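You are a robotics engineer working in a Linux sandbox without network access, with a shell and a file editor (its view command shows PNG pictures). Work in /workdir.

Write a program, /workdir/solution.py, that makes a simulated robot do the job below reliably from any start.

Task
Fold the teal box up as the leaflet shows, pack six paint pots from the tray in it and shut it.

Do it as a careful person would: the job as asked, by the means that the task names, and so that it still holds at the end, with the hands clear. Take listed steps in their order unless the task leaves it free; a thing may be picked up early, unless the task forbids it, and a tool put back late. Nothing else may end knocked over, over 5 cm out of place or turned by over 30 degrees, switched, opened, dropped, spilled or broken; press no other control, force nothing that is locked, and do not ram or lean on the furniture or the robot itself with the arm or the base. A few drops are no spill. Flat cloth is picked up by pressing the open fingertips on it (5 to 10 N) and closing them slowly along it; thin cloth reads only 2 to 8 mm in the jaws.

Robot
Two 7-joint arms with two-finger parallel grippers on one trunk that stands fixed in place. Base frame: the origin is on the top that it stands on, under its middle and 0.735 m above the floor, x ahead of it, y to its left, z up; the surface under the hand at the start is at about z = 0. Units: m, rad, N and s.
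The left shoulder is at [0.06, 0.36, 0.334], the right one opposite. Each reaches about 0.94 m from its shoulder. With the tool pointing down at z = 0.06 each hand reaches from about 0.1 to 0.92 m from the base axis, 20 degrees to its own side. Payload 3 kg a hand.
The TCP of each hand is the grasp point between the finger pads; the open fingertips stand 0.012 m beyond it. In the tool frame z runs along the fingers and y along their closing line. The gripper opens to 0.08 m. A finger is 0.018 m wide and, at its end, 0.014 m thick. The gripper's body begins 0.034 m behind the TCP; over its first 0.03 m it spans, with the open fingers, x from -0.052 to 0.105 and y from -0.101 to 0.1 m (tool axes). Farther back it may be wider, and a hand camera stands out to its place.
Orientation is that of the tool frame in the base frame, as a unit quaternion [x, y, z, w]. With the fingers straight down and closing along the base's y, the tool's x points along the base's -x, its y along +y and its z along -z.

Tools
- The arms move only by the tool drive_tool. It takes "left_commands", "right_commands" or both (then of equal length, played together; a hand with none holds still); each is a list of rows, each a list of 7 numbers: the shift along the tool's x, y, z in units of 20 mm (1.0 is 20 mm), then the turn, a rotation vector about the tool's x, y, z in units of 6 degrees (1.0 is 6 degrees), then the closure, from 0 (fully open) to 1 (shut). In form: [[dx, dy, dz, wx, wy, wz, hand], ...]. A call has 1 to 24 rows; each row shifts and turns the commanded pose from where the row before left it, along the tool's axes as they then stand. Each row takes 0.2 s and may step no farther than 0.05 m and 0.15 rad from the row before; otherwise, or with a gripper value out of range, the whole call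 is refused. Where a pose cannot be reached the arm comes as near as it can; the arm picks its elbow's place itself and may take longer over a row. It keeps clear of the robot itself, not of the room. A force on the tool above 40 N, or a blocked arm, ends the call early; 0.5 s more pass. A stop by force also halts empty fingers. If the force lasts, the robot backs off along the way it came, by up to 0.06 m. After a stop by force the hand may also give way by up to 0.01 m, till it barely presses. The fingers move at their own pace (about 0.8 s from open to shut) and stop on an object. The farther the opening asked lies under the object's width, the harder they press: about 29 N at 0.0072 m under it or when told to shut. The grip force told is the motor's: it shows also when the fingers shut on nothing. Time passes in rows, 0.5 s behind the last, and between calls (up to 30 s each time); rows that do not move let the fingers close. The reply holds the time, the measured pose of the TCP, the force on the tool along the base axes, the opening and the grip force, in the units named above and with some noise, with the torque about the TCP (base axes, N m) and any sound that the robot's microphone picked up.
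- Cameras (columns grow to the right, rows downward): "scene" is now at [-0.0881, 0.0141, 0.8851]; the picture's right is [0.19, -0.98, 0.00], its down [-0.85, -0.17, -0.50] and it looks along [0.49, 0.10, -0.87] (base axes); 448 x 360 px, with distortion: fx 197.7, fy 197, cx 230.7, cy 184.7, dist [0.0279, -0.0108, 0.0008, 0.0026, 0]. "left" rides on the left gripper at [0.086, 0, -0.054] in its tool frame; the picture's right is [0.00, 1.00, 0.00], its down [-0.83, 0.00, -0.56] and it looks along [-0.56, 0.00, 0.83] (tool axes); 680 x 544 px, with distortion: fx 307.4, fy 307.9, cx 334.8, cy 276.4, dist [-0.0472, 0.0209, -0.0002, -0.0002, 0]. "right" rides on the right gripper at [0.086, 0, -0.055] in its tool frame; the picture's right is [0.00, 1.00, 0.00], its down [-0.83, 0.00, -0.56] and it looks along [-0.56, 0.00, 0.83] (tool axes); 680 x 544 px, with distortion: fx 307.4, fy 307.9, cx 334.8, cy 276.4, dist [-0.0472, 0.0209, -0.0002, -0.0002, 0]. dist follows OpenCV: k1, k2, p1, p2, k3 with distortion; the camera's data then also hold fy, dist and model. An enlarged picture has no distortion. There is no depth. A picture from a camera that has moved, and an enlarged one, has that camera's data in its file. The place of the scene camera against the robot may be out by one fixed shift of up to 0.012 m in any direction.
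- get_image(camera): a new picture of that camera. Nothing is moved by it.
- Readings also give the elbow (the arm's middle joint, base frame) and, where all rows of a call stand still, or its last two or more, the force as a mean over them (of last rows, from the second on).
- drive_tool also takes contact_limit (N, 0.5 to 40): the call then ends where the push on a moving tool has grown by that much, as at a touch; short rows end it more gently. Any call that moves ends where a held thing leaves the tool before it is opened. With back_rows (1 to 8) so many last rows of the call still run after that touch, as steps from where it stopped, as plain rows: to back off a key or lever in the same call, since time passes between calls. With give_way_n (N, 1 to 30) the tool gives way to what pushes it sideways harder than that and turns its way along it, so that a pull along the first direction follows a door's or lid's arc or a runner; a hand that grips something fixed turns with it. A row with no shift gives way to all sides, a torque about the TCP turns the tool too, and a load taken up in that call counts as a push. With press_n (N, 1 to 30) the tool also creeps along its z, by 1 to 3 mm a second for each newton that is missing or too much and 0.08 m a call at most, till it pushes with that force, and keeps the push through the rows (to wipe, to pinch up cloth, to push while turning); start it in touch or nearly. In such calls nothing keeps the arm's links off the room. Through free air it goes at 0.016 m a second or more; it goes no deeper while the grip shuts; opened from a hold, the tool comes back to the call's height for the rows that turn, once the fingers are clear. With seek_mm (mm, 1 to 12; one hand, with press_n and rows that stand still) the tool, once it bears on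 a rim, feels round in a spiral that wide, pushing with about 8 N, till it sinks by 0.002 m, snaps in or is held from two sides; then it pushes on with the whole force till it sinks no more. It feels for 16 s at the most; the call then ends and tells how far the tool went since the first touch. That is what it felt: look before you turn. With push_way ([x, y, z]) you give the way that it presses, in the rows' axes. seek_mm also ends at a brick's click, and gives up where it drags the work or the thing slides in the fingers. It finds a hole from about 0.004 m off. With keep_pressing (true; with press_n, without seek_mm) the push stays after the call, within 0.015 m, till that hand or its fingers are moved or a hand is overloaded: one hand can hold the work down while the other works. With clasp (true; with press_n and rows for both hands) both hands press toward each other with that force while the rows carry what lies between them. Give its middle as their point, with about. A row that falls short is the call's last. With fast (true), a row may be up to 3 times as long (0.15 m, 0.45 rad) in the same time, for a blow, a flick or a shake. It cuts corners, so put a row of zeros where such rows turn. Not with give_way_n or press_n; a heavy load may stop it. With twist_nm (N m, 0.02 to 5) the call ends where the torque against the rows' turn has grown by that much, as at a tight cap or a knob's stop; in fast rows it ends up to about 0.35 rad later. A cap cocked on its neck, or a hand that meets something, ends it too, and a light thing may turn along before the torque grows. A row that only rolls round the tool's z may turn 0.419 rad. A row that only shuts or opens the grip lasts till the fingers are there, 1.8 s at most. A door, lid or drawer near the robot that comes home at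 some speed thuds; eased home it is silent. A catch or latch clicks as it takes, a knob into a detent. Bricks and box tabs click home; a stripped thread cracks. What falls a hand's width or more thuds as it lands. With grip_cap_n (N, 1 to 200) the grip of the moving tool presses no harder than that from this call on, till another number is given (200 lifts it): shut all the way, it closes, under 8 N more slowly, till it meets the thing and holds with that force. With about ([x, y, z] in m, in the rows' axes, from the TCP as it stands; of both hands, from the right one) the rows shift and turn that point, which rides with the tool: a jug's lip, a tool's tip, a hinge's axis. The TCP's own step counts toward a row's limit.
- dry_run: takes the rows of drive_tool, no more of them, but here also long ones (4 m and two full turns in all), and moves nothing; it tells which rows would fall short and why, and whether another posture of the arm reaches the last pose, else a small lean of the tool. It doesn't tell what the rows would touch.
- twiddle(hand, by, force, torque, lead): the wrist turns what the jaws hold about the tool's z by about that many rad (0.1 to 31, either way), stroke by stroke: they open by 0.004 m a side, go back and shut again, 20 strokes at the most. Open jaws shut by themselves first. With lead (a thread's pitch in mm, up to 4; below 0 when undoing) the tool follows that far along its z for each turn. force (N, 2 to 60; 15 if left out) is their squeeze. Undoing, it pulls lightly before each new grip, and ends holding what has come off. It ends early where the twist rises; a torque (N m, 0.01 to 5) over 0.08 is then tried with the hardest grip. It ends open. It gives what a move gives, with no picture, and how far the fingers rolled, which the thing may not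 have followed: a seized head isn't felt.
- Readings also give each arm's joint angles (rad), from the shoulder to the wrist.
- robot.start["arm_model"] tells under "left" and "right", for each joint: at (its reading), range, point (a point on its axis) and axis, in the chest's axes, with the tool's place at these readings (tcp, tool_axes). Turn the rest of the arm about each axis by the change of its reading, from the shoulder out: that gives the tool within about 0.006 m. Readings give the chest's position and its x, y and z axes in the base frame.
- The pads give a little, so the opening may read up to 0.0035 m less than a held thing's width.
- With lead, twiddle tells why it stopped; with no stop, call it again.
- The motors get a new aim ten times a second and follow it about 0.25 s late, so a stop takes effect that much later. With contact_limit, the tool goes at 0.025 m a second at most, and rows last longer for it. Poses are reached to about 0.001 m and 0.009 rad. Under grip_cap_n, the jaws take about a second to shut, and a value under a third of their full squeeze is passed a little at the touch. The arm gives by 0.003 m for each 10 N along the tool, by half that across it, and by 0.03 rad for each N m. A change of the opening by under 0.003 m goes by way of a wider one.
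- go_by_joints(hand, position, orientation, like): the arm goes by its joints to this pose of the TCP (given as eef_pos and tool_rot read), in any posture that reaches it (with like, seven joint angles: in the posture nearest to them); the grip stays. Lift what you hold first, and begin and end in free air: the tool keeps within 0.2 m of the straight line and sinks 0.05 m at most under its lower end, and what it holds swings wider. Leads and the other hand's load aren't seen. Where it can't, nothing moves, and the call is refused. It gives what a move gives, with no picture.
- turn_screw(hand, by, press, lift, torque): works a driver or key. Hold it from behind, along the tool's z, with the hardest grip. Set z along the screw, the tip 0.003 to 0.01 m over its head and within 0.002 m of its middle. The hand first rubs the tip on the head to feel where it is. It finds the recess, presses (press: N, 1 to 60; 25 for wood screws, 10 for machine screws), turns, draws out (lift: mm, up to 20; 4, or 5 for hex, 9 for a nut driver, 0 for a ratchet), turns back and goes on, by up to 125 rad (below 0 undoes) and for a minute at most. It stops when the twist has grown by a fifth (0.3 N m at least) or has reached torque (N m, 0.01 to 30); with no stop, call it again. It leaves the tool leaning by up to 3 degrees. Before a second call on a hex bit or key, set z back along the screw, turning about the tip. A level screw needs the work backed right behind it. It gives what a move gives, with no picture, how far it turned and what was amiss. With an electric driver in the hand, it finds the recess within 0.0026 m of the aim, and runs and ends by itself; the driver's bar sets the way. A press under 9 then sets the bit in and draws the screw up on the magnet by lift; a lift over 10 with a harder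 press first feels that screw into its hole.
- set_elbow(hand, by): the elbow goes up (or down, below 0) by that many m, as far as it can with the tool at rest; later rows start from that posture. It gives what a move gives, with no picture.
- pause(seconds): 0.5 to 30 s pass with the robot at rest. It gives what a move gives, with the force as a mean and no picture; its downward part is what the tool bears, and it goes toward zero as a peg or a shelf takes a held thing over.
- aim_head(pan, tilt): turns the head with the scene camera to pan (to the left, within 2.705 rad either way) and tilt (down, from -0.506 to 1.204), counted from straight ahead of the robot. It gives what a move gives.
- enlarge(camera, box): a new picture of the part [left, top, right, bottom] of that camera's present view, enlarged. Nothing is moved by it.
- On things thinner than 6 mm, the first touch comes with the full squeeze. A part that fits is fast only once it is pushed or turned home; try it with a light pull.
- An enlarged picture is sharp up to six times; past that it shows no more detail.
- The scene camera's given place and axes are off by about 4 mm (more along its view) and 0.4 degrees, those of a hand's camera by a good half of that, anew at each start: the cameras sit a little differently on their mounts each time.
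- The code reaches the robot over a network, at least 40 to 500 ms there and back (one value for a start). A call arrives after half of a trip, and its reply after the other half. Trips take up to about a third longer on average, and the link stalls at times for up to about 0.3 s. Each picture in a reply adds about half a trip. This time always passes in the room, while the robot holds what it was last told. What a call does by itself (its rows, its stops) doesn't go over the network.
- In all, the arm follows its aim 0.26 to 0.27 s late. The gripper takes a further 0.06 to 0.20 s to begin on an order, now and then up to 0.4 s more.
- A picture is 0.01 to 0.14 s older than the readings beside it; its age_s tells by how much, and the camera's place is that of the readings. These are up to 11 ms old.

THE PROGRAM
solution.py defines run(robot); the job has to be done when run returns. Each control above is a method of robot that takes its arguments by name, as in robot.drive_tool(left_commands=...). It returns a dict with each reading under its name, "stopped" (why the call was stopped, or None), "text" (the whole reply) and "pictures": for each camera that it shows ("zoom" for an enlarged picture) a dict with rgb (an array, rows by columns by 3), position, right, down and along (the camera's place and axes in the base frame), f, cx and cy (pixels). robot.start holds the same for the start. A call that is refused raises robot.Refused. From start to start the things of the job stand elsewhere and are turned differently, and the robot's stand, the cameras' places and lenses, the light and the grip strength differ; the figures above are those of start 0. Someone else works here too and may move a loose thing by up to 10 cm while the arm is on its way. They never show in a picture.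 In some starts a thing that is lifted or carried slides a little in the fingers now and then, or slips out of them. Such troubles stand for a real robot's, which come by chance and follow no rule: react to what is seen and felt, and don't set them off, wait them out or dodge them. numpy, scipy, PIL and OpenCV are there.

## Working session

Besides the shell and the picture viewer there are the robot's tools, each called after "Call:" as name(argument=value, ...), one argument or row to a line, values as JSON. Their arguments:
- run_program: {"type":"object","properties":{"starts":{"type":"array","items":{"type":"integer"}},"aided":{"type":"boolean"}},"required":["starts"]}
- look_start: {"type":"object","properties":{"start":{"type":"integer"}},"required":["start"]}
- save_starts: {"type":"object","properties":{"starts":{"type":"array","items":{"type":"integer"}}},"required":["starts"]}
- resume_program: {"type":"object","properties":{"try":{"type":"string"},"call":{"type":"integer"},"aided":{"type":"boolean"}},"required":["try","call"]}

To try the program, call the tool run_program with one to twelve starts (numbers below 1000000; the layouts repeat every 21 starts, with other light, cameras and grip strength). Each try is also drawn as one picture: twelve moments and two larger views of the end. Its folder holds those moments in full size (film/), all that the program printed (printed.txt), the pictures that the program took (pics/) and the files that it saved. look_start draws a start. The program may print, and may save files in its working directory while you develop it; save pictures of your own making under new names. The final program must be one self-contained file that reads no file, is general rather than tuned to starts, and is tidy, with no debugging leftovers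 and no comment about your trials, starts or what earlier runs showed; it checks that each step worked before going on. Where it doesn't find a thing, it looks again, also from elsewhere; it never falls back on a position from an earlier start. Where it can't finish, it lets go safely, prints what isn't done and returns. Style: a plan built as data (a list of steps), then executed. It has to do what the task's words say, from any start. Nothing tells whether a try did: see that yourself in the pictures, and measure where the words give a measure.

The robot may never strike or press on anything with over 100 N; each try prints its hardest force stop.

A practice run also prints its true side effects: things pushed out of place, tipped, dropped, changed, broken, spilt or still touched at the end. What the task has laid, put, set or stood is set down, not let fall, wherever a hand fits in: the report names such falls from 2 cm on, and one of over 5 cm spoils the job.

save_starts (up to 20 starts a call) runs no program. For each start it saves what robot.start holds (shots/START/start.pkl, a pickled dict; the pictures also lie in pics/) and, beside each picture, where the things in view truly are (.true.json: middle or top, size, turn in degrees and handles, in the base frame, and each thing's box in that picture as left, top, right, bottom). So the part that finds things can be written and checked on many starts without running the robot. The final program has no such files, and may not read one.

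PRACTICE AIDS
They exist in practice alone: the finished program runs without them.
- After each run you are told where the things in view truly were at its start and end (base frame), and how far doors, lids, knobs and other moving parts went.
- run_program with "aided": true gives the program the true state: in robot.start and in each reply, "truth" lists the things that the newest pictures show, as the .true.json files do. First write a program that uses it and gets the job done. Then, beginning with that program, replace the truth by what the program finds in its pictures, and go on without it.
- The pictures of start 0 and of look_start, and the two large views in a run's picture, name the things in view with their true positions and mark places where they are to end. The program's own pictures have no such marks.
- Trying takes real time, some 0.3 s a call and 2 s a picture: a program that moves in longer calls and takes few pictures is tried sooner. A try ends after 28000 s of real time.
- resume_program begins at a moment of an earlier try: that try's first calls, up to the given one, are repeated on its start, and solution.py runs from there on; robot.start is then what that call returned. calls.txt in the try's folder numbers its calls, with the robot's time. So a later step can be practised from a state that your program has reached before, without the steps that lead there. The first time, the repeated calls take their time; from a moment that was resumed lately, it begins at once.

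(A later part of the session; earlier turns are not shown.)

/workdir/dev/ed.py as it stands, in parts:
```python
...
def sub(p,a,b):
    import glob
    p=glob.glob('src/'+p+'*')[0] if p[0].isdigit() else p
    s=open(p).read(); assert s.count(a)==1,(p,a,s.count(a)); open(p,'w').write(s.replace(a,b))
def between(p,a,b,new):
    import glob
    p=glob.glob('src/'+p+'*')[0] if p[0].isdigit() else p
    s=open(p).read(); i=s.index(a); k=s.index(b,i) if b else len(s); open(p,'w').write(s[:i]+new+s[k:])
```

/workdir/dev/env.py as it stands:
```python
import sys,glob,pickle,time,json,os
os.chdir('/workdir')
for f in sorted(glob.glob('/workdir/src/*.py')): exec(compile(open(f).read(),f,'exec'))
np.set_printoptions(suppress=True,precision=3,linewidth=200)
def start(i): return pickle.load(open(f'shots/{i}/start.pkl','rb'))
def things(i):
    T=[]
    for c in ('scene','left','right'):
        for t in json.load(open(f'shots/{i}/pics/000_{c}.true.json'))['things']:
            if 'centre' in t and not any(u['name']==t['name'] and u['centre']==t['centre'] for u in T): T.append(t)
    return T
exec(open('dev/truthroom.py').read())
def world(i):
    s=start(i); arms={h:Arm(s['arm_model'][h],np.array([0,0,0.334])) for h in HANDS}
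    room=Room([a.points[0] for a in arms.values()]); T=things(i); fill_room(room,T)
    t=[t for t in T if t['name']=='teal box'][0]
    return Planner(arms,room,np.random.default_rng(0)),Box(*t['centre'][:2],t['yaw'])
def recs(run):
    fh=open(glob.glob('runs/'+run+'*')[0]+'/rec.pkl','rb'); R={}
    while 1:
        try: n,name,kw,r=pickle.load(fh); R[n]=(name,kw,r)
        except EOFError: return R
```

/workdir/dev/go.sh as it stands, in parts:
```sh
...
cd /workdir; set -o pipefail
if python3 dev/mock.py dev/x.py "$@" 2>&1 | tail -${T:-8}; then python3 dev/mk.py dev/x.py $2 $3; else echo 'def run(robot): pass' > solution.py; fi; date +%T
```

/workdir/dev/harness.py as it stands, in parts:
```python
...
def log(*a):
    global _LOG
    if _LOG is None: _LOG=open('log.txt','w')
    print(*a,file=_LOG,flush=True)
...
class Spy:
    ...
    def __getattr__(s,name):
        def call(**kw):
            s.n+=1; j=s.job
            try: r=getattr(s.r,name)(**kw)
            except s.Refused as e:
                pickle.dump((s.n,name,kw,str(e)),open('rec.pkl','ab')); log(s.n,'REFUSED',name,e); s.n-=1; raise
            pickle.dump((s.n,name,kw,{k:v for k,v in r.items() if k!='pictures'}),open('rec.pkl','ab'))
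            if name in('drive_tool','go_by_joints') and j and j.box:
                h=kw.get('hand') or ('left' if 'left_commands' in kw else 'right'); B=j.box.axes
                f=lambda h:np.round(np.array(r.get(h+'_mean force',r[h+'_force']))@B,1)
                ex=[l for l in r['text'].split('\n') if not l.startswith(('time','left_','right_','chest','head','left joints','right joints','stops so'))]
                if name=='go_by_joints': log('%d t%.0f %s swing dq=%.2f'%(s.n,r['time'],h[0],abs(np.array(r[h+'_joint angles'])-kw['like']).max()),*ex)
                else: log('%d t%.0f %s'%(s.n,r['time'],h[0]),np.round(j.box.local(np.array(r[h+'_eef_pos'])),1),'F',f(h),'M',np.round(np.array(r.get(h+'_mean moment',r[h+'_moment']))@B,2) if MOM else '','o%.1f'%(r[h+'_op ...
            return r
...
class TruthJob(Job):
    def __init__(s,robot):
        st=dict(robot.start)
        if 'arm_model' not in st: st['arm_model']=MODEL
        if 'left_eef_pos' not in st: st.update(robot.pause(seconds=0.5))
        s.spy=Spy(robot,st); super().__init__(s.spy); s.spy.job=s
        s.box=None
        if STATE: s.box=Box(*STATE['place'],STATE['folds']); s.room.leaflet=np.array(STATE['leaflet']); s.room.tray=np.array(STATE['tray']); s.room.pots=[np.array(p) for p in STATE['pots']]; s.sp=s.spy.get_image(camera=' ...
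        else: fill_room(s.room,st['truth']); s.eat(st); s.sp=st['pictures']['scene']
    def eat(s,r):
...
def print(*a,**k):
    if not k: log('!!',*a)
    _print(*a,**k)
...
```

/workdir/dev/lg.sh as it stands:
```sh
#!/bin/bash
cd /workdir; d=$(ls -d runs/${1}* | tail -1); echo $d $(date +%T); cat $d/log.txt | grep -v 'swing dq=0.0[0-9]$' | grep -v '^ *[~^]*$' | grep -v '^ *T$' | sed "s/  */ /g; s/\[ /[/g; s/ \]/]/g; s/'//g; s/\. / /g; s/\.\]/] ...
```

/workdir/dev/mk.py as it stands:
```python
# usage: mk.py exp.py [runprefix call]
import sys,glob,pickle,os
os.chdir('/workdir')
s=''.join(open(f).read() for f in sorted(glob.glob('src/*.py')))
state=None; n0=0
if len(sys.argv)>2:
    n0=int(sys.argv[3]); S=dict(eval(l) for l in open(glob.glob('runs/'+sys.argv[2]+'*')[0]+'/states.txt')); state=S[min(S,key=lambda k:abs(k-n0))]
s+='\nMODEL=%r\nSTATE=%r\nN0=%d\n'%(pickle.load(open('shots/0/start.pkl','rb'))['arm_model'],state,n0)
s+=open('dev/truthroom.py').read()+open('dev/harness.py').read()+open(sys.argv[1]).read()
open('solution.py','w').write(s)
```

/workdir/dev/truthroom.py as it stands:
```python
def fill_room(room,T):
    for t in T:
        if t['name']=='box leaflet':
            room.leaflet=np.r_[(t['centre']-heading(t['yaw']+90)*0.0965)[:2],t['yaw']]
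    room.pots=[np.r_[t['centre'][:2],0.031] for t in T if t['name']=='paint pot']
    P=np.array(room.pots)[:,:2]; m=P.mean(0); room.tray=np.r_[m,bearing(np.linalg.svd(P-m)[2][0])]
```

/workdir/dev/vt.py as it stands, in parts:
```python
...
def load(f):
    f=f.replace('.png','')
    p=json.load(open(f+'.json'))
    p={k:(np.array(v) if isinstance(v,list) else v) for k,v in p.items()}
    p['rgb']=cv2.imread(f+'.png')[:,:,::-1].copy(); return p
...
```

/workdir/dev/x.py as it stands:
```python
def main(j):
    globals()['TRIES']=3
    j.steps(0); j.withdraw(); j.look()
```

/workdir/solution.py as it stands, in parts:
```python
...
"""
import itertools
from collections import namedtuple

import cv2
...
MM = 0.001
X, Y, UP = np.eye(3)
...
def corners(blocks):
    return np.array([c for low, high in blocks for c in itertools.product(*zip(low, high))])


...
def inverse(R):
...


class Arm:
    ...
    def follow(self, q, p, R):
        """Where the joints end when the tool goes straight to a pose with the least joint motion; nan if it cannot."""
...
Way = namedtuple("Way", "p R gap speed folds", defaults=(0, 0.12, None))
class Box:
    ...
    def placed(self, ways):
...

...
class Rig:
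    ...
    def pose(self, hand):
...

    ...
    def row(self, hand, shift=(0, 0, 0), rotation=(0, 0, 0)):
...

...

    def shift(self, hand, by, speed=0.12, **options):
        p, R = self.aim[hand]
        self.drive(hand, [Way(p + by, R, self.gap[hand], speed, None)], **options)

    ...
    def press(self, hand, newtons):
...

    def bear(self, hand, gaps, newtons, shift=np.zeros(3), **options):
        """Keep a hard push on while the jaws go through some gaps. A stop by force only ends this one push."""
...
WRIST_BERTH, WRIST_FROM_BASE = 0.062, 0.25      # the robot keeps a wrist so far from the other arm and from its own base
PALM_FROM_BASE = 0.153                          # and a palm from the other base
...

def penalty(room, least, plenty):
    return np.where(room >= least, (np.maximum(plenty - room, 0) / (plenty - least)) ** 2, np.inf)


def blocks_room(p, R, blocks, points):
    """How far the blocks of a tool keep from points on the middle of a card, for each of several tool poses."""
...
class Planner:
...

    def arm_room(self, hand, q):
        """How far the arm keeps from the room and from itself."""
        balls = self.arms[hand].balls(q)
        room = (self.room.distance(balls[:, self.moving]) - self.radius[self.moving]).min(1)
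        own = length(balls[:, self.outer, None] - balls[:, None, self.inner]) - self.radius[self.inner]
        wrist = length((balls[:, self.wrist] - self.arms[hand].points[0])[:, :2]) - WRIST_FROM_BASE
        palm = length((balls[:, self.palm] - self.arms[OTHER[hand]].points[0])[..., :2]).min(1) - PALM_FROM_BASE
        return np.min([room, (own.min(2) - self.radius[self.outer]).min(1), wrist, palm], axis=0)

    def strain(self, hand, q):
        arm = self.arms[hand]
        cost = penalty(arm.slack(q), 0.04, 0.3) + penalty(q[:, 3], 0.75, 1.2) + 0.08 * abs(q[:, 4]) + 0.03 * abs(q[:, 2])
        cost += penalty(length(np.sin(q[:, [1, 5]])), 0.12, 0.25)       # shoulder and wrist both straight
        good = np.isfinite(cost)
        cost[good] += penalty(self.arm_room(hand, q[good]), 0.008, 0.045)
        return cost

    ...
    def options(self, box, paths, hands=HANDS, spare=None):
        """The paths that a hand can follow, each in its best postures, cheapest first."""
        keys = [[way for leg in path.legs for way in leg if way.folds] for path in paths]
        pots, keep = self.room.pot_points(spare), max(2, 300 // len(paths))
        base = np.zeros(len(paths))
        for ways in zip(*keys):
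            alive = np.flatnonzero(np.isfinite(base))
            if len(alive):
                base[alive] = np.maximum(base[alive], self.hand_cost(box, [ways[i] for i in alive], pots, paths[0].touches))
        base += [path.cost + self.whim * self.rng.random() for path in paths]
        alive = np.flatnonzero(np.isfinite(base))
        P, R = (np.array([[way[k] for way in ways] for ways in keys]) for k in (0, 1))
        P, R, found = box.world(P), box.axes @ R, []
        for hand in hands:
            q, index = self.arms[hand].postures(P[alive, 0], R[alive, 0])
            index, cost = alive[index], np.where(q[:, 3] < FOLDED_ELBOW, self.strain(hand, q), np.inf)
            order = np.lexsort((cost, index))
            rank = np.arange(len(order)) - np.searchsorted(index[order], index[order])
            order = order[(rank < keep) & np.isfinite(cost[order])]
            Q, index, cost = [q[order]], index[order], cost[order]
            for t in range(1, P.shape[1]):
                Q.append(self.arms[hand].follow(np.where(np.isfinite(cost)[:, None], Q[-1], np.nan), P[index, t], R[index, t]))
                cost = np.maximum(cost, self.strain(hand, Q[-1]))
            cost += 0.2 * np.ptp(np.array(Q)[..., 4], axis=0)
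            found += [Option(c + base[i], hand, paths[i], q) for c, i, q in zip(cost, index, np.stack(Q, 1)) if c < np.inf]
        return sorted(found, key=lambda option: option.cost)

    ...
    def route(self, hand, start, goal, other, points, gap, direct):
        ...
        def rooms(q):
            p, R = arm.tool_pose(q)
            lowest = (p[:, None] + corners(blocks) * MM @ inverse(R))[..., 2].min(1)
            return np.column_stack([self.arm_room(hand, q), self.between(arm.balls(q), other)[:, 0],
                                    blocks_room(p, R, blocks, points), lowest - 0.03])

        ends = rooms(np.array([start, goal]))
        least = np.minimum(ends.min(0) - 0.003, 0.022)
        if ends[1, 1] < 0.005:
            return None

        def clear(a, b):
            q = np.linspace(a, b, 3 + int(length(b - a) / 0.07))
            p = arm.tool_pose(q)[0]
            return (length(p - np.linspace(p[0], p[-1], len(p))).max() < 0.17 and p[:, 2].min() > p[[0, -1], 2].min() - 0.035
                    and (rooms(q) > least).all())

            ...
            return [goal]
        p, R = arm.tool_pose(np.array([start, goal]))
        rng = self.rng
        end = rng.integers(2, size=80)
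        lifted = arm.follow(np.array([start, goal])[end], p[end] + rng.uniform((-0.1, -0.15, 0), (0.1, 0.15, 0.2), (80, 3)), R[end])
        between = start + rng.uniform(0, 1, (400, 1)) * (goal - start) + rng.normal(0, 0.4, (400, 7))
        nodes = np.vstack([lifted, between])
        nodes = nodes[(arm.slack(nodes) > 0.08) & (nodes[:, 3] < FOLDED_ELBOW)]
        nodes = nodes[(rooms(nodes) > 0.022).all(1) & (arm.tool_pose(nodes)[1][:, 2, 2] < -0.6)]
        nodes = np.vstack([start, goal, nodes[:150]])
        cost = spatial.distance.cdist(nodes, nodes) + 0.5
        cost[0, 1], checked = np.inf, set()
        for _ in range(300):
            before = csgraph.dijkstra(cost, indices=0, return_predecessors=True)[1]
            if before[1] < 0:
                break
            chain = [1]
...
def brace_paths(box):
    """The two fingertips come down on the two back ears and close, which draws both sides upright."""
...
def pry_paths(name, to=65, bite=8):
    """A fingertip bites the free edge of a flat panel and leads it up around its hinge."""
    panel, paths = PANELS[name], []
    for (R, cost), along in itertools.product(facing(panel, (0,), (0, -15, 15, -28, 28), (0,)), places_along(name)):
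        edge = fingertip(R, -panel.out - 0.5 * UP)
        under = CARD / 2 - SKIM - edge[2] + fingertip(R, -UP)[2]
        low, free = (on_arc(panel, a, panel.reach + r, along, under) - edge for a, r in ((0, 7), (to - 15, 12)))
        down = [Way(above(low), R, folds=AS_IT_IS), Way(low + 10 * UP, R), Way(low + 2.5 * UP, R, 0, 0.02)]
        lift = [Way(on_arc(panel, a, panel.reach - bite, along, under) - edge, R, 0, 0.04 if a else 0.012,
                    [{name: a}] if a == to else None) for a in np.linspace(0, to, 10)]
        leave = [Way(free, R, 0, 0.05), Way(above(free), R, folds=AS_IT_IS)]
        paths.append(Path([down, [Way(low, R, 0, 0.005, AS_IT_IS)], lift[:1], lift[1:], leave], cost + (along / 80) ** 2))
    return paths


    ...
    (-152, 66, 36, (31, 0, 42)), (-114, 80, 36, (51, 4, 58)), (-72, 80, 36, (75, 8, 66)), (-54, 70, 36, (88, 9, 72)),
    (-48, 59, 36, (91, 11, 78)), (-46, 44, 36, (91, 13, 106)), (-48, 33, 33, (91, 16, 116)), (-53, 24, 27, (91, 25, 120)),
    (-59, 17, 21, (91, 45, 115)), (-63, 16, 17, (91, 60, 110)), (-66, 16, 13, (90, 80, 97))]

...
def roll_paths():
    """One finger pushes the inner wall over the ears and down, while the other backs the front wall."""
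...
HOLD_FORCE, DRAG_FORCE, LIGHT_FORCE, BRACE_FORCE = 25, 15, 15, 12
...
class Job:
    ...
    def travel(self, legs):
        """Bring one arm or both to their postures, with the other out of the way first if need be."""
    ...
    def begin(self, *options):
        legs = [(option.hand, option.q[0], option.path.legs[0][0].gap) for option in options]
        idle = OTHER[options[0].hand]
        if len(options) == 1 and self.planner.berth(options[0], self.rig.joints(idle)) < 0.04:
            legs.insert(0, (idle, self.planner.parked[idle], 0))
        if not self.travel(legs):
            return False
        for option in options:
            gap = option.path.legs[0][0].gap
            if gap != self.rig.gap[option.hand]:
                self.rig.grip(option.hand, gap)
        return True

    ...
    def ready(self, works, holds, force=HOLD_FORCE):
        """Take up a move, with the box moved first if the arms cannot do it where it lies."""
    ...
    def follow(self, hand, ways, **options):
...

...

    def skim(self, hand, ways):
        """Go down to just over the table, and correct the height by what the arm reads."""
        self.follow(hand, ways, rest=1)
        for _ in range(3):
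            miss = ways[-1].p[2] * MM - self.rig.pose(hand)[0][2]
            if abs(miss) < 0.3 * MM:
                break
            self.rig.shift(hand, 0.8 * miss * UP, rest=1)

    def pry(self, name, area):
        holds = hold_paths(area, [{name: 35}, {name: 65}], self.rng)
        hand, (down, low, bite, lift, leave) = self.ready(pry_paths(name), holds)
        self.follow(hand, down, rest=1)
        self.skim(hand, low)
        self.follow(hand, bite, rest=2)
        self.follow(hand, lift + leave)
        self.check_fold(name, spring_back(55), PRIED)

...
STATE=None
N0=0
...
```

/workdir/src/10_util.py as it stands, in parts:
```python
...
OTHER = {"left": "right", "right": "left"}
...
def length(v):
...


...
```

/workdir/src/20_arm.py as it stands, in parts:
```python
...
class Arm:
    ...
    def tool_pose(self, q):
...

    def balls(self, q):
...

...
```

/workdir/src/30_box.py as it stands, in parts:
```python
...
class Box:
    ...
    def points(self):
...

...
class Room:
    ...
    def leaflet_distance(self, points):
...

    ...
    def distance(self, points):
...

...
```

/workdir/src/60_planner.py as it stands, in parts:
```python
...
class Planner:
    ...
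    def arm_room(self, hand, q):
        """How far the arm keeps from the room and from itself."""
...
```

```bash
cd /workdir && for s in 27 22 23 33; do echo "#### $s"; dev/lg.sh 067_start$s | grep -B7 '^!!' | head -$([ $s = 27 ] && echo 28 || ([ $s = 22 ] && echo 18 || echo 8)) | cut -c1-250; done; for s in 8 21 26 34 35 37; do echo "#### $s"; grep '^!!' runs/067_start$s/log.txt | cut -c1-170; done
```

```text
#### 27
366 t572 l [-47.6 241.8 16.8] F [0.8 1.9 18.4] M o0.1 h-0
367 t575 r [142.5 198.8 17.7] F [0 -0.9 0.9] M o0.1 h26
368 t576 r [142.5 199.2 15.1] F [1 -0.3 -0.1] M o0.1 h25
369 t577 r [142.5 199.2 15.1] F [0.8 -0.4 1.9] M o0.1 h26
370 t578 r [142.5 199.2 15.1] F [0.3 -0.9 1.6] M o0.1 h25
371 t579 r [142.5 199.2 15.1] F [0.2 0.3 1.9] M o0.1 h26
372 t581 r [137.4 198.7 15.2] F [0.9 -0.9 0] M o0.1 h4 stopped in row 5 (right hand): the force on the tool passed its limit at 40 N (the readings are from after the stop); the commanded pose is now the measured one
!! Trying to fold up the right wing: stopped in row 5 (right hand): the force on the tool passed its limit at 40 N (the readings are from after the stop); the commanded pose is now the measured one
--
525 t873 r [-129 -116.4 40.7] F [0.2 0.4 3.7] M o2.6 h-0
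526 t874 r [-129.1 -116.6 40.6] F [0.1 -0.2 0.2] M o39.6 h0
527 t876 r [-129.9 -117.4 96.9] F [-0.4 -0 -0.1] M o39.6 h1
 T @[323 33 -3] 
 opt r c1.07 p[-63 -65] cam-67 lean[18 5] gap80
 opt l c0.39 p[84 61] cam90 lean[-0 15] gap78
533 t884 l swing dq=0.38 stopped (left hand): the force on the tool passed its limit at 40 N (the readings are from after the stop); the commanded pose is now the measured one
!! Trying to crease the right back ear: stopped (left hand): the force on the tool passed its limit at 40 N (the readings are from after the stop); the commanded pose is now the measured one
--
 pots [[-30.0, -37.0], [-51.0, 0.0], [-6.0, -0.0], [-27.0, 37.0], [40.0, 18.0], [-240.0, -265.0]]
== 25 pack pot 5 call 672 real 1897 cpu 120
 pots [[-30.0, -37.0], [-51.0, 0.0], [-6.0, -0.0], [-27.0, 37.0], [40.0, 18.0], [-240.0, -265.0]]
 opt l c2.23 p[-240 -260] cam90 lean[-0 14] gap38
676 t1067 l [-239.6 -259.7 94.6] F [0 0.3 -0.1] M o60.6 h-0
 T @[324 34 -3] 
 pots [[-30.0, -37.0], [-52.0, 0.0], [-6.0, -0.0], [-27.0, 37.0], [40.0, 18.0], [-184.0, -243.0]]
!! Trying to pack pot 6: the pot is not where it was
#### 22
runs/067_start22 23:42:29
 T @[136 187 -62]
 T @[136 187 -62] 
== 0 find the box, the pots and the leaflet call 9 real 15 cpu 1
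 opt r c0.33 p[94 79] cam37 lean[-6 -4] gap80
10 t14 r swing dq=0.61 stopped (right hand): the force on the tool passed its limit at 51 N (the readings are from after the stop); the commanded pose is now the measured one
!! Trying to bring the blank within reach of both hands: stopped (right hand): the force on the tool passed its limit at 51 N (the readings are from after the stop); the commanded pose is now the measured one
--
 opt r c1.87 p[-156 -55] cam90 lean[-0 -27] gap0
112 t156 l [38.7 81.1 108.5] F [-0 -0.1 0] M o79.9 h0
113 t158 r [-155.3 -54.5 97.6] F [0.2 0.3 -0] M o0.0 h0
 T @[248 211 -18] 
117 t161 l [37.7 81.8 27] F [0.1 -0.1 -0.3] M o79.9 h0
118 t162 l [37.7 81.9 20.3] F [0.7 2.6 13.3] M o79.0 h0
119 t163 r [-155.1 -54.9 65.2] F [-0.2 0.6 0.1] M o0.0 h24 right hand out of reach, approached as far as the arm can: row 3 (row 3: the arm would meet the robots body; short by 0.005 m and 0.0 rad)
!! Trying to fold up the left side: the right hand fell short of its aim
--
 opt l c0.84 p[20 40] cam66 lean[1 -2] gap0
#### 23
 opt l c1.06 p[156 55] cam-90 lean[-0 27] gap0
114 t181 r [-46 -68.3 107.2] F [0 0 -0] M o79.5 h0
 T @[315 271 -2] 
118 t183 r [-46.3 -67.4 24.1] F [-0.3 -0.2 -0.8] M o79.5 h-0
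119 t184 r [-45.9 -65.7 18.8] F [-1.2 -4.1 12.8] M o78.8 h0
120 t187 l [156.3 55.4 15.5] F [0.1 -0.3 -0.7] M o0.0 h25
121 t188 l [155.6 55.4 15.2] F [0.1 0.1 -0.9] M o0.0 h2 stopped in row 4 (left hand): the force on the tool passed its limit at 40 N (the readings are from after the stop); the commanded pose is now the measured one
!! Trying to fold up the right side: stopped in row 4 (left hand): the force on the tool passed its limit at 40 N (the readings are from after the stop); the commanded pose is now the measured one
#### 33
== 7 bring the back ears and the front within reach call 298 real 1033 cpu 60
 opt l c0.38 p[109 219] cam59 lean[-13 3] gap80
 opt r c0.48 p[-79 116] cam84 lean[-1 -12] gap0
302 t586 l [109.3 218.9 112.4] F [-0.2 0 -0] M o80.1 h0
303 t587 r [-84.4 116.9 96.7] F [-0 -0.2 0.2] M o55.5 h-0
 T @[347 203 -4] 
307 t590 l [109.5 219.1 57.2] F [0.2 0.3 -0.4] M o80.1 h0 left hand out of reach, approached as far as the arm can: row 5 (row 5: the arm would meet the other arm; short by 0.019 m and 0.0 rad)
!! Trying to turn in the left back ear: the left hand fell short of its aim
#### 8
#### 21
!! Trying to roll the inner wall over the ears and click its tabs in: stopped in row 21 (right hand): the held thing left the tool; the commanded pose is now the measured
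!! Trying to roll the inner wall over the ears and click its tabs in: neither hand can move the box
!! Trying to roll the inner wall over the ears and click its tabs in: neither hand can move the box
#### 26
!! Trying to roll the inner wall over the ears and click its tabs in: the tabs did not click into their slots
!! Trying to roll the inner wall over the ears and click its tabs in: stopped in row 15 (right hand): the force on the tool passed its limit at 46 N (the readings are fro
!! Trying to roll the inner wall over the ears and click its tabs in: stopped in row 15 (right hand): the force on the tool passed its limit at 44 N (the readings are fro
#### 34
!! Trying to roll the inner wall over the ears and click its tabs in: the tabs did not click into their slots
!! Trying to roll the inner wall over the ears and click its tabs in: stopped in row 15 (right hand): the force on the tool passed its limit at 46 N (the readings are fro
!! Trying to roll the inner wall over the ears and click its tabs in: stopped in row 14 (right hand): the force on the tool passed its limit at 46 N (the readings are fro
#### 35
!! Trying to roll the inner wall over the ears and click its tabs in: stopped in row 21 (right hand): the held thing left the tool; the commanded pose is now the measured
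!! Trying to roll the inner wall over the ears and click its tabs in: the box is not where it was
!! Trying to roll the inner wall over the ears and click its tabs in: the arms reach it nowhere
#### 37
!! Trying to roll the inner wall over the ears and click its tabs in: the tabs did not click into their slots
!! Trying to roll the inner wall over the ears and click its tabs in: stopped in row 15 (right hand): the force on the tool passed its limit at 47 N (the readings are fro
!! Trying to roll the inner wall over the ears and click its tabs in: stopped in row 15 (right hand): the force on the tool passed its limit at 47 N (the readings are fro
```

```bash
cd /workdir && cat > dev/t20.py <<'E'
exec(open('/workdir/dev/env.py').read())
def at(run,n,hand,lay):
    R=recs(run); name,kw,r=R[n]; P,_=world(lay)
    prev=[R[k][2] for k in range(n-1,0,-1) if k in R and isinstance(R[k][2],dict) and hand+'_joint angles' in R[k][2]][0]
    q=np.array(r[hand+'_joint angles']); q0=np.array(prev[hand+'_joint angles']); qo=np.array(r[OTHER[hand]+'_joint angles'])
    print(run,n,name,{k:np.round(v,3) for k,v in kw.items() if k in('position','like')},'dt',r['time']-prev['time']); print(' from',q0,prev[hand+'_eef_pos']); print(' at  ',q,r[hand+'_eef_pos'],r[hand+'_force'],'other',r[OTHER[hand]+'_eef_pos'],r[OTHER[hand]+'_force'])
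    A=P.arms[hand]; b=A.balls(q[None])[0]; room=P.room
    for f in ('robot_distance','leaflet_distance','bounds_distance'):
        d=getattr(room,f)(b)-A.radius; d[~P.moving]=9; print('  ',f,d.min().round(3),d.argmin(),b[d.argmin()])
    bo=P.arms[OTHER[hand]].balls(qo[None])[0]; g=spatial.distance.cdist(b,bo)-A.radius[:,None]-A.radius; print('   other',g.min(),np.unravel_index(g.argmin(),g.shape))
    print('   hand balls from other base',length((b[A.link==6]-P.arms[OTHER[hand]].points[0])[:,:2]),'pole',length(b[A.link==6][:,:2]))
    print(r['text'].split('\n')[-1][:300])
at('067_start27',533,'left',6); at('067_start22',10,'right',1); at('067_start22',119,'right',1)
E
python3 dev/t20.py; dev/lg.sh 067_start22 | grep -B1 '^!!' | cut -c1-250 | tail -6;  dev/lg.sh 067_start22 | grep  'opt' | tail -4
```

```text
067_start27 533 go_by_joints {'position': array([0.413, 0.142, 0.097]), 'like': array([-0.938,  0.549,  1.184,  2.676, -0.896,  0.316, -0.573])} dt 1.3000000000000682
 from [-0.846  0.173  0.698  2.484 -0.286  0.325 -0.372] [0.5713, 0.4159, 0.1606]
 at   [-0.878  0.312  0.895  2.562 -0.515  0.323 -0.461] [0.5202, 0.2983, 0.1075] [0.2, 0.3, -0.3] other [0.2574, -0.028, 0.1181] [0.6, -0.5, 0.0]
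   robot_distance 0.162 7 [0.085 0.391 0.458]
   leaflet_distance 0.0 26 [0.573 0.349 0.176]
   bounds_distance 0.125 13 [0.303 0.425 0.591]
   other 0.21516040378489654 (np.int64(22), np.int64(22))
   hand balls from other base [0.735 0.77  0.805 0.84  0.875 0.795 0.838 0.825 0.749 0.872 0.805 0.806 0.807 0.808] pole [0.524 0.561 0.597 0.634 0.671 0.602 0.595 0.593 0.535 0.665 0.595 0.593 0.592 0.59 ]
stopped (left hand): the force on the tool passed its limit at 40 N (the readings are from after the stop); the commanded pose is now the measured one
067_start22 10 go_by_joints {'position': array([0.233, 0.132, 0.097]), 'like': array([ 1.457,  0.347, -0.199,  2.305, -0.105,  0.522, -1.281])} dt 5.0
 from [-0.225 -0.712 -0.15   2.773 -0.112  1.077 -0.284] [0.3601, -0.4801, 0.3101]
 at   [ 0.846 -0.082 -0.185  2.487 -0.154  0.686 -0.866] [0.4391, -0.0741, 0.2242] [-0.8, -0.1, -0.2] other [0.3596, 0.4997, 0.31] [0.3, -0.5, 0.9]
   robot_distance 0.168 7 [ 0.053 -0.368  0.464]
   leaflet_distance 0.019 22 [ 0.506 -0.067  0.298]
   bounds_distance 0.173 35 [ 0.416 -0.067  0.473]
   other 0.3235444787532663 (np.int64(19), np.int64(0))
   hand balls from other base [0.618 0.594 0.571 0.55  0.531 0.546 0.648 0.617 0.603 0.53  0.566 0.563 0.559 0.556] pole [0.511 0.475 0.439 0.403 0.368 0.433 0.469 0.454 0.491 0.368 0.433 0.429 0.425 0.421]
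stopped (right hand): the force on the tool passed its limit at 51 N (the readings are from after the stop); the commanded pose is now the measured one
067_start22 119 drive_tool {} dt 1.3000000000000114
 from [ 0.513  0.693  0.944  2.239 -1.778  0.52  -1.555] [0.0836, 0.2063, 0.0977]
 at   [ 0.562  0.771  0.887  2.204 -1.885  0.538 -1.485] [0.0834, 0.2064, 0.0652] [0.0, 0.6, 0.1] other [0.3087, 0.2781, 0.0199] [2.0, 5.9, 23.9]
   robot_distance 0.013 28 [0.098 0.255 0.166]
   leaflet_distance 0.234 10 [ 0.288 -0.182  0.495]
   bounds_distance 0.198 10 [ 0.288 -0.182  0.495]
   other 0.051571522809162995 (np.int64(28), np.int64(3))
   hand balls from other base [0.171 0.174 0.184 0.201 0.223 0.209 0.112 0.147 0.2   0.234 0.21  0.227 0.246 0.266] pole [0.199 0.192 0.191 0.198 0.211 0.164 0.273 0.231 0.168 0.193 0.164 0.145 0.125 0.105]
stops so far: 2, the hardest at 51 N
--
140 t196 r [-155.7 -55.6 64.5] F [-0.4 0.1 -0.3] M o0.0 h27 right hand out of reach, approached as far as the arm can: row 3 (row 3: the arm would meet the robots body; short by 0.005 m and 0.0 rad)
!! Trying to fold up the left side: the right hand fell short of its aim
--
161 t232 r [-156.9 -55.1 64.2] F [0.4 0.4 0] M o0.0 h24 right hand out of reach, approached as far as the arm can: row 3 (row 3: the arm would meet the robots body; short by 0.003 m and 0.0 rad)
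!! Trying to fold up the left side: the right hand fell short of its aim
 opt l c0.84 p[20 40] cam66 lean[1 -2] gap0
 opt r c2.14 p[-156 -55] cam90 lean[-0 -27] gap0
 opt l c0.66 p[35 30] cam118 lean[-2 -3] gap0
 opt r c2.21 p[-156 -55] cam90 lean[-0 -27] gap0
```

```bash
cd /workdir && cat dev/truthroom.py; python3 - <<'E'
exec(open('/workdir/dev/env.py').read())
P,b=world(1); print(P.room.leaflet, P.room.leaflet_distance(np.array([[0.4391,-0.0741,0.212]])))
names={}
for i in range(20):
    for t in things(i):
        if not t['name'].startswith('teal box '): names.setdefault(t['name'],[]).append((i,t))
for n,L in names.items():
    C=np.array([t['centre'] for _,t in L]); print(n,len(L),C.min(0),C.max(0),L[0][1].get('size'),L[0][1].get('foot_top_z'))
for i in range(20):
    P,b=world(i); print(i,'leaf',P.room.leaflet,'tray',P.room.tray,'box',b.place)
E
```

```text
def fill_room(room,T):
    for t in T:
        if t['name']=='box leaflet':
            room.leaflet=np.r_[(t['centre']-heading(t['yaw']+90)*0.0965)[:2],t['yaw']]
    room.pots=[np.r_[t['centre'][:2],0.031] for t in T if t['name']=='paint pot']
    P=np.array(room.pots)[:,:2]; m=P.mean(0); room.tray=np.r_[m,bearing(np.linalg.svd(P-m)[2][0])]
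[   0.447    0.071 -108.   ] [0.066]
teal box 20 [0.054 0.111 0.002] [0.275 0.22  0.002] [0.168, 0.153, 0.003] [0.0, 0.003]
paint pot 120 [ 0.051 -0.247  0.018] [0.285 0.024 0.018] [0.038, 0.038, 0.027] [0.004, 0.031]
box leaflet 20 [0.539 0.021 0.133] [0.649 0.201 0.133] [0.42, 0.193, 0.265] [0.0, 0.265]
folded blue t-shirt 17 [ 0.275 -0.517  0.031] [ 0.326 -0.467  0.031] [0.215, 0.244, 0.021] [0.019, 0.043]
folded green t-shirt 15 [ 0.278 -0.513  0.01 ] [ 0.329 -0.463  0.01 ] [0.215, 0.244, 0.021] [-0.002, 0.022]
tray 2 [ 0.196 -0.162  0.005] [ 0.198 -0.15   0.005] [0.15, 0.22, 0.01] [0.0, 0.01]
0 leaf [  0.503   0.203 -91.   ] tray [  0.208  -0.155 125.986] box [  0.14    0.191 -61.   ]
1 leaf [   0.447    0.071 -108.   ] tray [  0.174  -0.115 -85.179] box [  0.136   0.187 -62.   ]
2 leaf [   0.462    0.084 -107.   ] tray [  0.208  -0.151 -10.303] box [  0.275   0.22  -21.   ]
3 leaf [  0.492   0.08  -90.   ] tray [  0.198  -0.162 119.004] box [  0.079   0.175 -81.   ]
4 leaf [  0.524   0.124 -97.   ] tray [  0.173  -0.128 -12.505] box [  0.152   0.168 -92.   ]
5 leaf [  0.471   0.169 -77.   ] tray [  0.18   -0.112 -11.62 ] box [  0.141   0.18  -93.   ]
6 leaf [  0.507   0.104 -89.   ] tray [ 0.128 -0.165 18.537] box [   0.17     0.205 -100.   ]
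7 leaf [  0.498   0.035 -92.   ] tray [ 0.197 -0.15  30.6  ] box [  0.135   0.17  -85.   ]
8 leaf [  0.538   0.189 -99.   ] tray [   0.21    -0.132 -167.696] box [   0.187    0.181 -119.   ]
9 leaf [  0.546   0.203 -98.   ] tray [  0.196  -0.15  174.582] box [  0.116   0.189 -60.   ]
10 leaf [  0.466   0.095 -92.   ] tray [  0.183  -0.14  -84.702] box [  0.054   0.172 -58.   ]
11 leaf [   0.546    0.184 -101.   ] tray [ 0.179 -0.15  24.847] box [  0.196   0.149 -61.   ]
12 leaf [   0.502    0.169 -110.   ] tray [  0.147  -0.129 -94.323] box [  0.13    0.184 -83.   ]
13 leaf [  0.444   0.069 -97.   ] tray [   0.19   -0.12 -165.01] box [  0.054   0.179 -91.   ]
14 leaf [  0.532   0.034 -98.   ] tray [  0.141  -0.174 -85.283] box [  0.185   0.128 -68.   ]
15 leaf [  0.544   0.085 -87.   ] tray [  0.138  -0.159 175.002] box [  0.185   0.111 -89.   ]
16 leaf [   0.529    0.164 -101.   ] tray [  0.195  -0.054 -62.774] box [  0.118   0.202 -80.   ]
17 leaf [  0.513   0.158 -83.   ] tray [  0.184  -0.161 -51.24 ] box [  0.163   0.136 -83.   ]
18 leaf [  0.522   0.117 -85.   ] tray [ 0.192 -0.15  72.421] box [   0.185    0.139 -111.   ]
19 leaf [  0.553   0.123 -97.   ] tray [  0.207  -0.137 -48.555] box [   0.174    0.186 -105.   ]
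```

View /workdir/shots/1/pics/000_scene.png

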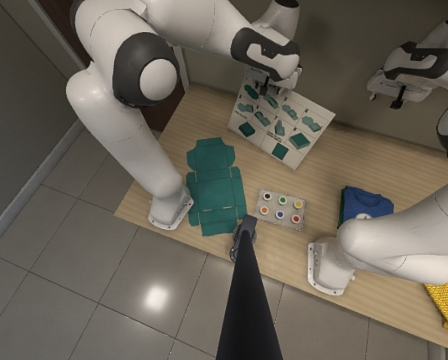

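```bash
cd /workdir && cat >> dev/env.py <<'E'
def looks(run):
    fh=open(glob.glob('runs/'+run)[0]+'/looks.pkl','rb'); L=[]
    while 1:
        try: L.append(pickle.load(fh))
        except EOFError: return L
E
python3 - <<'E'
exec(open('/workdir/dev/env.py').read())
for run in ('067_start22','067_start27'):
    last=None
    for l in looks(run):
        for t in l['truth']:
            if t['name']=='box leaflet' and (t['centre'],t['yaw'])!=last: last=(t['centre'],t['yaw']); print(run,l['call'],last,t['tilt'])
P,b=world(1); A=P.arms['right']
q=np.linspace([-0.225,-0.712,-0.15,2.773,-0.112,1.077,-0.284],[1.457,0.347,-0.199,2.305,-0.105,0.522,-1.281],21)
B=A.balls(q); d=P.room.leaflet_distance(B)-A.radius
print(np.c_[np.linspace(0,1,21),A.tool_pose(q)[0],d.min(1),d.argmin(1),P.arm_room('right',q)][[0,10,11,12,13,14,15,16,20]])
E
```

```text
067_start22 15 ([0.502, 0.171, 0.133], -105.0) 0
067_start27 12 ([0.603, 0.106, 0.133], -89.0) 0
[[ 0.     0.36  -0.48   0.31   0.26  26.    -0.015]
 [ 0.5    0.459 -0.177  0.237  0.011 22.     0.011]
 [ 0.55   0.452 -0.141  0.226 -0.004 22.    -0.004]
 [ 0.6    0.441 -0.104  0.214 -0.004 22.    -0.004]
 [ 0.65   0.427 -0.068  0.202  0.016 22.     0.016]
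 [ 0.7    0.409 -0.033  0.188  0.039 22.     0.039]
 [ 0.75   0.387  0.     0.175  0.066 22.     0.066]
 [ 0.8    0.362  0.032  0.16   0.086 28.     0.086]
 [ 1.     0.233  0.132  0.097  0.179 28.     0.046]]
```

```bash
cd /workdir && grep -l dry_run runs/*/calls.txt | head; grep -rh "would fall short" runs/*/log.txt runs/*/printed.txt | cut -c1-420 | head -6; cat dev/mock.py | head -70; cat dev/ed.py
```

```text
runs/005_start2/calls.txt
runs/016_start15/calls.txt
runs/018_start14/calls.txt
runs/019_start14/calls.txt
runs/066_start13/calls.txt
runs/066_start8/calls.txt
{'stopped': None, 'text': 'right hand would fall short: row 2 (row 2: the arm is stretched; short by 0.386 m and 0.0 rad; no clear posture reaches the last pose from here)', 'right hand would fall short': 'row 2 (row 2: the arm is stretched; short by 0.386 m and 0.0 rad; no clear posture reaches the last pose from here)', 'truth': [{'name': 'teal box', 'centre': [0.275, 0.22, 0.002], 'size': [0.168, 0.153, 0.003], 'y
right hand would fall short: row 1 (row 1: the arm would meet the other arm; short by 0.069 m and 0.0 rad; no clear posture reaches the last pose from here)
right hand would fall short: row 1 (row 1: the arm would meet the other arm; short by 0.136 m and 0.0 rad; no clear posture reaches the last pose from here)
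left hand would fall short: row 1 (row 1: the arm would meet the robot's body; short by 0.102 m and 0.0 rad; no clear posture reaches the last pose from here)
left hand would fall short: row 1 (row 1: joint 4 at its end (1 is at the shoulder); short by 0.26 m and 0.0 rad; no clear posture reaches the last pose from here)
cam 65 b 65 lean 0 z 0.03 r 0.160 left hand would fall short: row 1 (row 1: the arm would meet the other arm; short by 0.023 m and 0.0 rad; no clear posture reaches
exec(open('/workdir/dev/env.py').read())
class Fake:
    class Refused(Exception): pass
    def __init__(s,i):
        s.start=start(i); s.arms={h:Arm(s.start['arm_model'][h],np.array([0,0,0.334])) for h in HANDS}
        s.q={h:np.array(s.start[h+'_joint angles']) for h in HANDS}; s.o={h:0.08 for h in HANDS}; s.t=0; s.n=0
        s.aim={h:[a[0] for a in s.arms[h].tool_pose(s.q[h][None])] for h in HANDS}
    def reply(s):
        r=dict(stopped=None,text='',time=s.t,heard='click'); s.n+=1
        for h in HANDS:
            p,R=s.aim[h]; r.update({h+'_eef_pos':p,h+'_tool_rot':Rotation.from_matrix(R).as_quat(),h+'_joint angles':s.q[h],h+'_opening':s.o[h],h+'_force':[0,0,0],h+'_grip_force':0})
        return r
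    def drive_tool(s,**kw):
        for h in HANDS:
            rows=kw.get(h+'_commands',[]); assert len(rows)<=24
            for i,r in enumerate(rows):
                p,R=s.aim[h]; assert length(np.array(r[:3]))<=2.5 and length(np.array(r[3:6]))<1.43
                s.aim[h]=p,R=p+R@r[:3]*0.02,R@Rotation.from_rotvec(np.array(r[3:6])*6,degrees=True).as_matrix(); s.o[h]=0.08*(1-r[6]); s.t+=0.2
                if i%3==2 or i==len(rows)-1:
                    s.q[h]=s.arms[h].follow(s.q[h][None],p[None],R[None])[0]; assert np.isfinite(s.q[h]).all()
                    if s.arms[h].slack(s.q[h])<-0.02: print('LIMIT',h,s.q[h]); Q=s.arms[h].postures(p[None],R[None])[0]; s.q[h]=Q[np.argmin(length(Q-s.q[h]))]
        s.t+=0.8; return s.reply()
    def go_by_joints(s,hand,position,orientation,like):
        s.t+=1.3+abs(s.q[hand]-like).max(); s.q[hand]=np.array(like); s.aim[hand]=np.array(position),Rotation.from_quat(orientation).as_matrix(); return s.reply()
class MockJob(Job):
    quiet=False
    def __init__(s,i):
        s.fake=Fake(i); super().__init__(s.fake); T=things(i); fill_room(s.room,T); t=[t for t in T if t['name']=='teal box'][0]; s.box=Box(*t['centre'][:2],t['yaw']); s.t0=time.time()
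    def look(s,*a,**k): pass
    look_at_pots=check_pinch=check_pot=look
    def survey(s): box=s.box; s.box=None; s.withdraw(); s.box=box
    def better_place(s,*a):
        p=super().better_place(*a); print('   BETTER',p); return p
    def drag(s,b): r=super().drag(b); print('   drag' if r else ' x',end=''); return r
    def carry(s,b): r=super().carry(b); print('   carry' if r else '',end=''); return r
    def steps(s,a,b=None):
        for k,st in list(enumerate(PLAN))[a:b]: getattr(s,st.action)(*st.args); s.mark('%d %s'%(k,st.title))
    def mark(s,tag): print('==',tag,'t=%.0f calls %d cpu %.0f'%(s.fake.t,s.fake.n,time.time()-s.t0),s.box.place,flush=True)
    def begin(s,*options):
        out=[]
        for o in options:
            w=o.path.legs[:2][-1][0]; R=w.R
            out.append(' %s c%.2f p%s cam%.0f lean%s gap%d'%(o.hand[0],o.cost,np.round(w.p[:2]),bearing(R[:,0]),np.round(np.degrees(-R[:2,2])),w.gap))
        ok=super().begin(*options)
        if not s.quiet: print(*out,'' if ok else 'NO ROUTE')
        return ok
    def rise(s):
        for h in HANDS:
            p,R=s.rig.aim[h]
            if p[2]<0.31: s.rig.shift(h,(0.31-p[2])*UP)
        s.park()
    def park(s): s.let_go(); assert s.travel([(h,s.planner.parked[h],0) for h in HANDS])
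log=print
if __name__=='__main__' and len(sys.argv)>2:
    exec(open(sys.argv[1]).read()); j=MockJob(int(sys.argv[2]))
    if len(sys.argv)>3:
        S=dict(eval(l) for l in open(glob.glob('runs/'+sys.argv[3]+'*')[0]+'/states.txt')); st=S[min(S,key=lambda k:abs(k-int(sys.argv[4])))]
        j.rise(); j.box=Box(*st['place'],st['folds']); j.room.pots=[np.array(p) for p in st['pots']]
    main(j)
import os; os.chdir('/workdir')
def sub(p,a,b):
    import glob
    p=glob.glob('src/'+p+'*')[0] if p[0].isdigit() else p
    s=open(p).read(); assert s.count(a)==1,(p,a,s.count(a)); open(p,'w').write(s.replace(a,b))
def between(p,a,b,new):
    import glob
    p=glob.glob('src/'+p+'*')[0] if p[0].isdigit() else p
    s=open(p).read(); i=s.index(a); k=s.index(b,i) if b else len(s); open(p,'w').write(s[:i]+new+s[k:])
```

```bash
cd /workdir && python3 - <<'E'
exec(open('/workdir/dev/ed.py').read())
sub('10','import itertools\n','import itertools\nimport re\n')
sub('50','''    def shift(self, hand, by''','''    def reaches(self, plans):
        """Whether the robot agrees that each hand gets through its ways, one hand after the other."""
        rows = {hand + "_commands": [] for hand in plans}
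        for hand, ways in plans.items():
            for (p, R, *_), way in zip([self.aim[hand]] + ways, ways):
                step = (way.p - p) @ R, Rotation.from_matrix(R.T @ way.R).as_rotvec()
                for each in plans:
                    rows[each + "_commands"].append(self.row(each, *step) if each == hand else self.row(each))
        misses = re.findall(r"short by ([\\d.]+) m and ([\\d.]+) rad", self.robot.dry_run(**rows)["text"])
        return all(float(metres) < 0.002 and float(radians) < 0.04 for metres, radians in misses)

    def shift(self, hand, by''')
between('60','    def arm_room(self','    def strain','''    def arm_rooms(self, hand, q):
        """How far the arm keeps from the room, from itself and from what the robot forbids."""
        balls = self.arms[hand].balls(q)
        room = (self.room.distance(balls[:, self.moving]) - self.radius[self.moving]).min(1)
        own = length(balls[:, self.outer, None] - balls[:, None, self.inner]) - self.radius[self.inner]
        wrist = length((balls[:, self.wrist] - self.arms[hand].points[0])[:, :2]) - WRIST_FROM_BASE
        palm = length((balls[:, self.palm] - self.arms[OTHER[hand]].points[0])[..., :2]).min(1) - PALM_FROM_BASE
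        return [room, (own.min(2) - self.radius[self.outer]).min(1), wrist, palm]

''')
sub('60','penalty(self.arm_room(hand, q[good]), 0.008, 0.045)','penalty(np.min(self.arm_rooms(hand, q[good]), axis=0), 0.008, 0.045)')
between('60','            lowest = (p[:, None]','        if ends[1, 1]','''            balls, body = arm.balls(q), p[:, None] + corners(blocks) * MM @ inverse(R)
            leaflet = np.minimum((self.room.leaflet_distance(balls) - self.radius).min(1), self.room.leaflet_distance(body).min(1))
            return np.column_stack([self.between(balls, other)[:, 0], leaflet - 0.015, body[..., 2].min(1) - 0.03,
                                    blocks_room(p, R, blocks, points), *self.arm_rooms(hand, q)])

        ends = rooms(np.array([start, goal]))
        least = np.minimum(ends.min(0) - 0.003, 0.022)
''')
sub('60','if ends[1, 1] < 0.005','if ends[1, 0] < 0.005')
sub('60','nodes = nodes[(rooms(nodes) > 0.022).all(1)','nodes = nodes[(rooms(nodes) > np.maximum(least, 0.01)).all(1)')
sub('80','''        if not self.travel(legs):
            return False
''','''        plans = {option.hand: self.box.placed(key_ways(option.path)) for option in options}
        if not (self.travel(legs) and self.rig.reaches(plans)):
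            return False
''')
sub('60','''keys = [[way for leg in path.legs for way in leg if way.folds] for path in paths]''','keys = [key_ways(path) for path in paths]')
sub('60','def penalty(room','''def key_ways(path):
    return [way for leg in path.legs for way in leg if way.folds]


def penalty(room''')
between('80','    def skim(self','    def pry(self','''    def skim(self, hand, way):
        """Go down to just over the table in ever smaller steps, by what the arm reads."""
        for _ in range(4):
            miss = self.rig.pose(hand)[0][2] - way.p[2] * MM
            if -0.2 * MM < miss < 0.55 * MM:
                break
            self.rig.shift(hand, -0.8 * miss * UP, way.speed, rest=1)

''')
sub('80','self.skim(hand, low)','self.skim(hand, *low)')
sub('70','Way(low + 2.5 * UP, R, 0, 0.02)','Way(low + 3.5 * UP, R, 0, 0.02)')
sub('70','''(-48, 33, 33, (91, 16, 116)), (-53, 24, 27, (91, 25, 120)),
    (-59, 17, 21, (91, 45, 115)), (-63, 16, 17, (91, 60, 110)), (-66, 16, 13, (90, 80, 97))]''','''(-48, 33, 33, (91, 16, 116)), (-51, 24, 29, (91, 25, 120)),
    (-52, 17, 26, (91, 40, 118)), (-52, 15, 26, (91, 45, 115))]''')
sub('dev/mock.py','    def go_by_joints','    def dry_run(s,**kw):\n        assert all(len(v)<=24 for v in kw.values()); return dict(text="")\n    def go_by_joints')
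sub('dev/harness.py',"            if name in('drive_tool','go_by_joints') and j","            if name=='dry_run' and 'short' in r['text']: log('   DRY',r['text'][:200])\n            if name in('drive_tool','go_by_joints') and j")
sub('dev/harness.py',"        s.spy=Spy(robot,st)","        global STATE,N0\n        if STATES: _,N0,STATE=min(STATES,key=lambda x:abs(x[0]-st['time']))\n        s.spy=Spy(robot,st)")
open('dev/mk.py','w').write('''# usage: mk.py exp.py [run call]...
import sys,glob,pickle,os
os.chdir('/workdir')
s=''.join(open(f).read() for f in sorted(glob.glob('src/*.py')))
states=[]
for run,n0 in zip(sys.argv[2::2],sys.argv[3::2]):
    d=glob.glob('runs/'+run)[0]; n0=int(n0); S=dict(eval(l) for l in open(d+'/states.txt')); fh=open(d+'/rec.pkl','rb')
    while 1:
        try: n,name,kw,r=pickle.load(fh)
        except EOFError: break
        if n>n0: break
        if isinstance(r,dict) and 'left_eef_pos' in r: t=r['time']
    states.append((t+3,n0,S[min(S,key=lambda k:abs(k-n0))])); print(run,n0,t)
s+='\\nMODEL=%r\\nSTATES=%r\\nSTATE=None\\nN0=0\\n'%(pickle.load(open('shots/0/start.pkl','rb'))['arm_model'],states)
s+=open('dev/truthroom.py').read()+open('dev/harness.py').read()+open(sys.argv[1]).read()
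compile(s,'solution','exec'); open('solution.py','w').write(s)
''')
open('dev/x.py','w').write('''def main(j):
    j.step=12; rig=j.rig
    hand, (down, over, leave) = j.ready(roll_paths(), brace_paths(j.box), BRACE_FORCE)
    rig.heard=''
    j.follow(hand, down + over)
    inward=j.box.axes[:,1]
    def T(): j.eat(j.spy.get_image(camera=hand))
    T()
    rig.bear(hand,[26]*8,28); T()
    rig.gap[j.holding]=47; rig.press(j.holding,BRACE_FORCE)
    rig.bear(hand,[22]*4,28,-2*MM*inward); T()
    for g in (18,14,10):
        rig.bear(hand,[g]*4,8,-2*MM*inward)
    T()
    rig.bear(hand,[6]*4,8); T()
    rig.bear(hand,[6]*8,28)
    rig.bear(hand,[10]*6,28)
    rig.bear(hand,[16]*6,28); T()
''')
E
python3 dev/mk.py dev/x.py 067_start34 337 067_start26 396
```

```text
067_start34 337 522.5
067_start26 396 609.3
```

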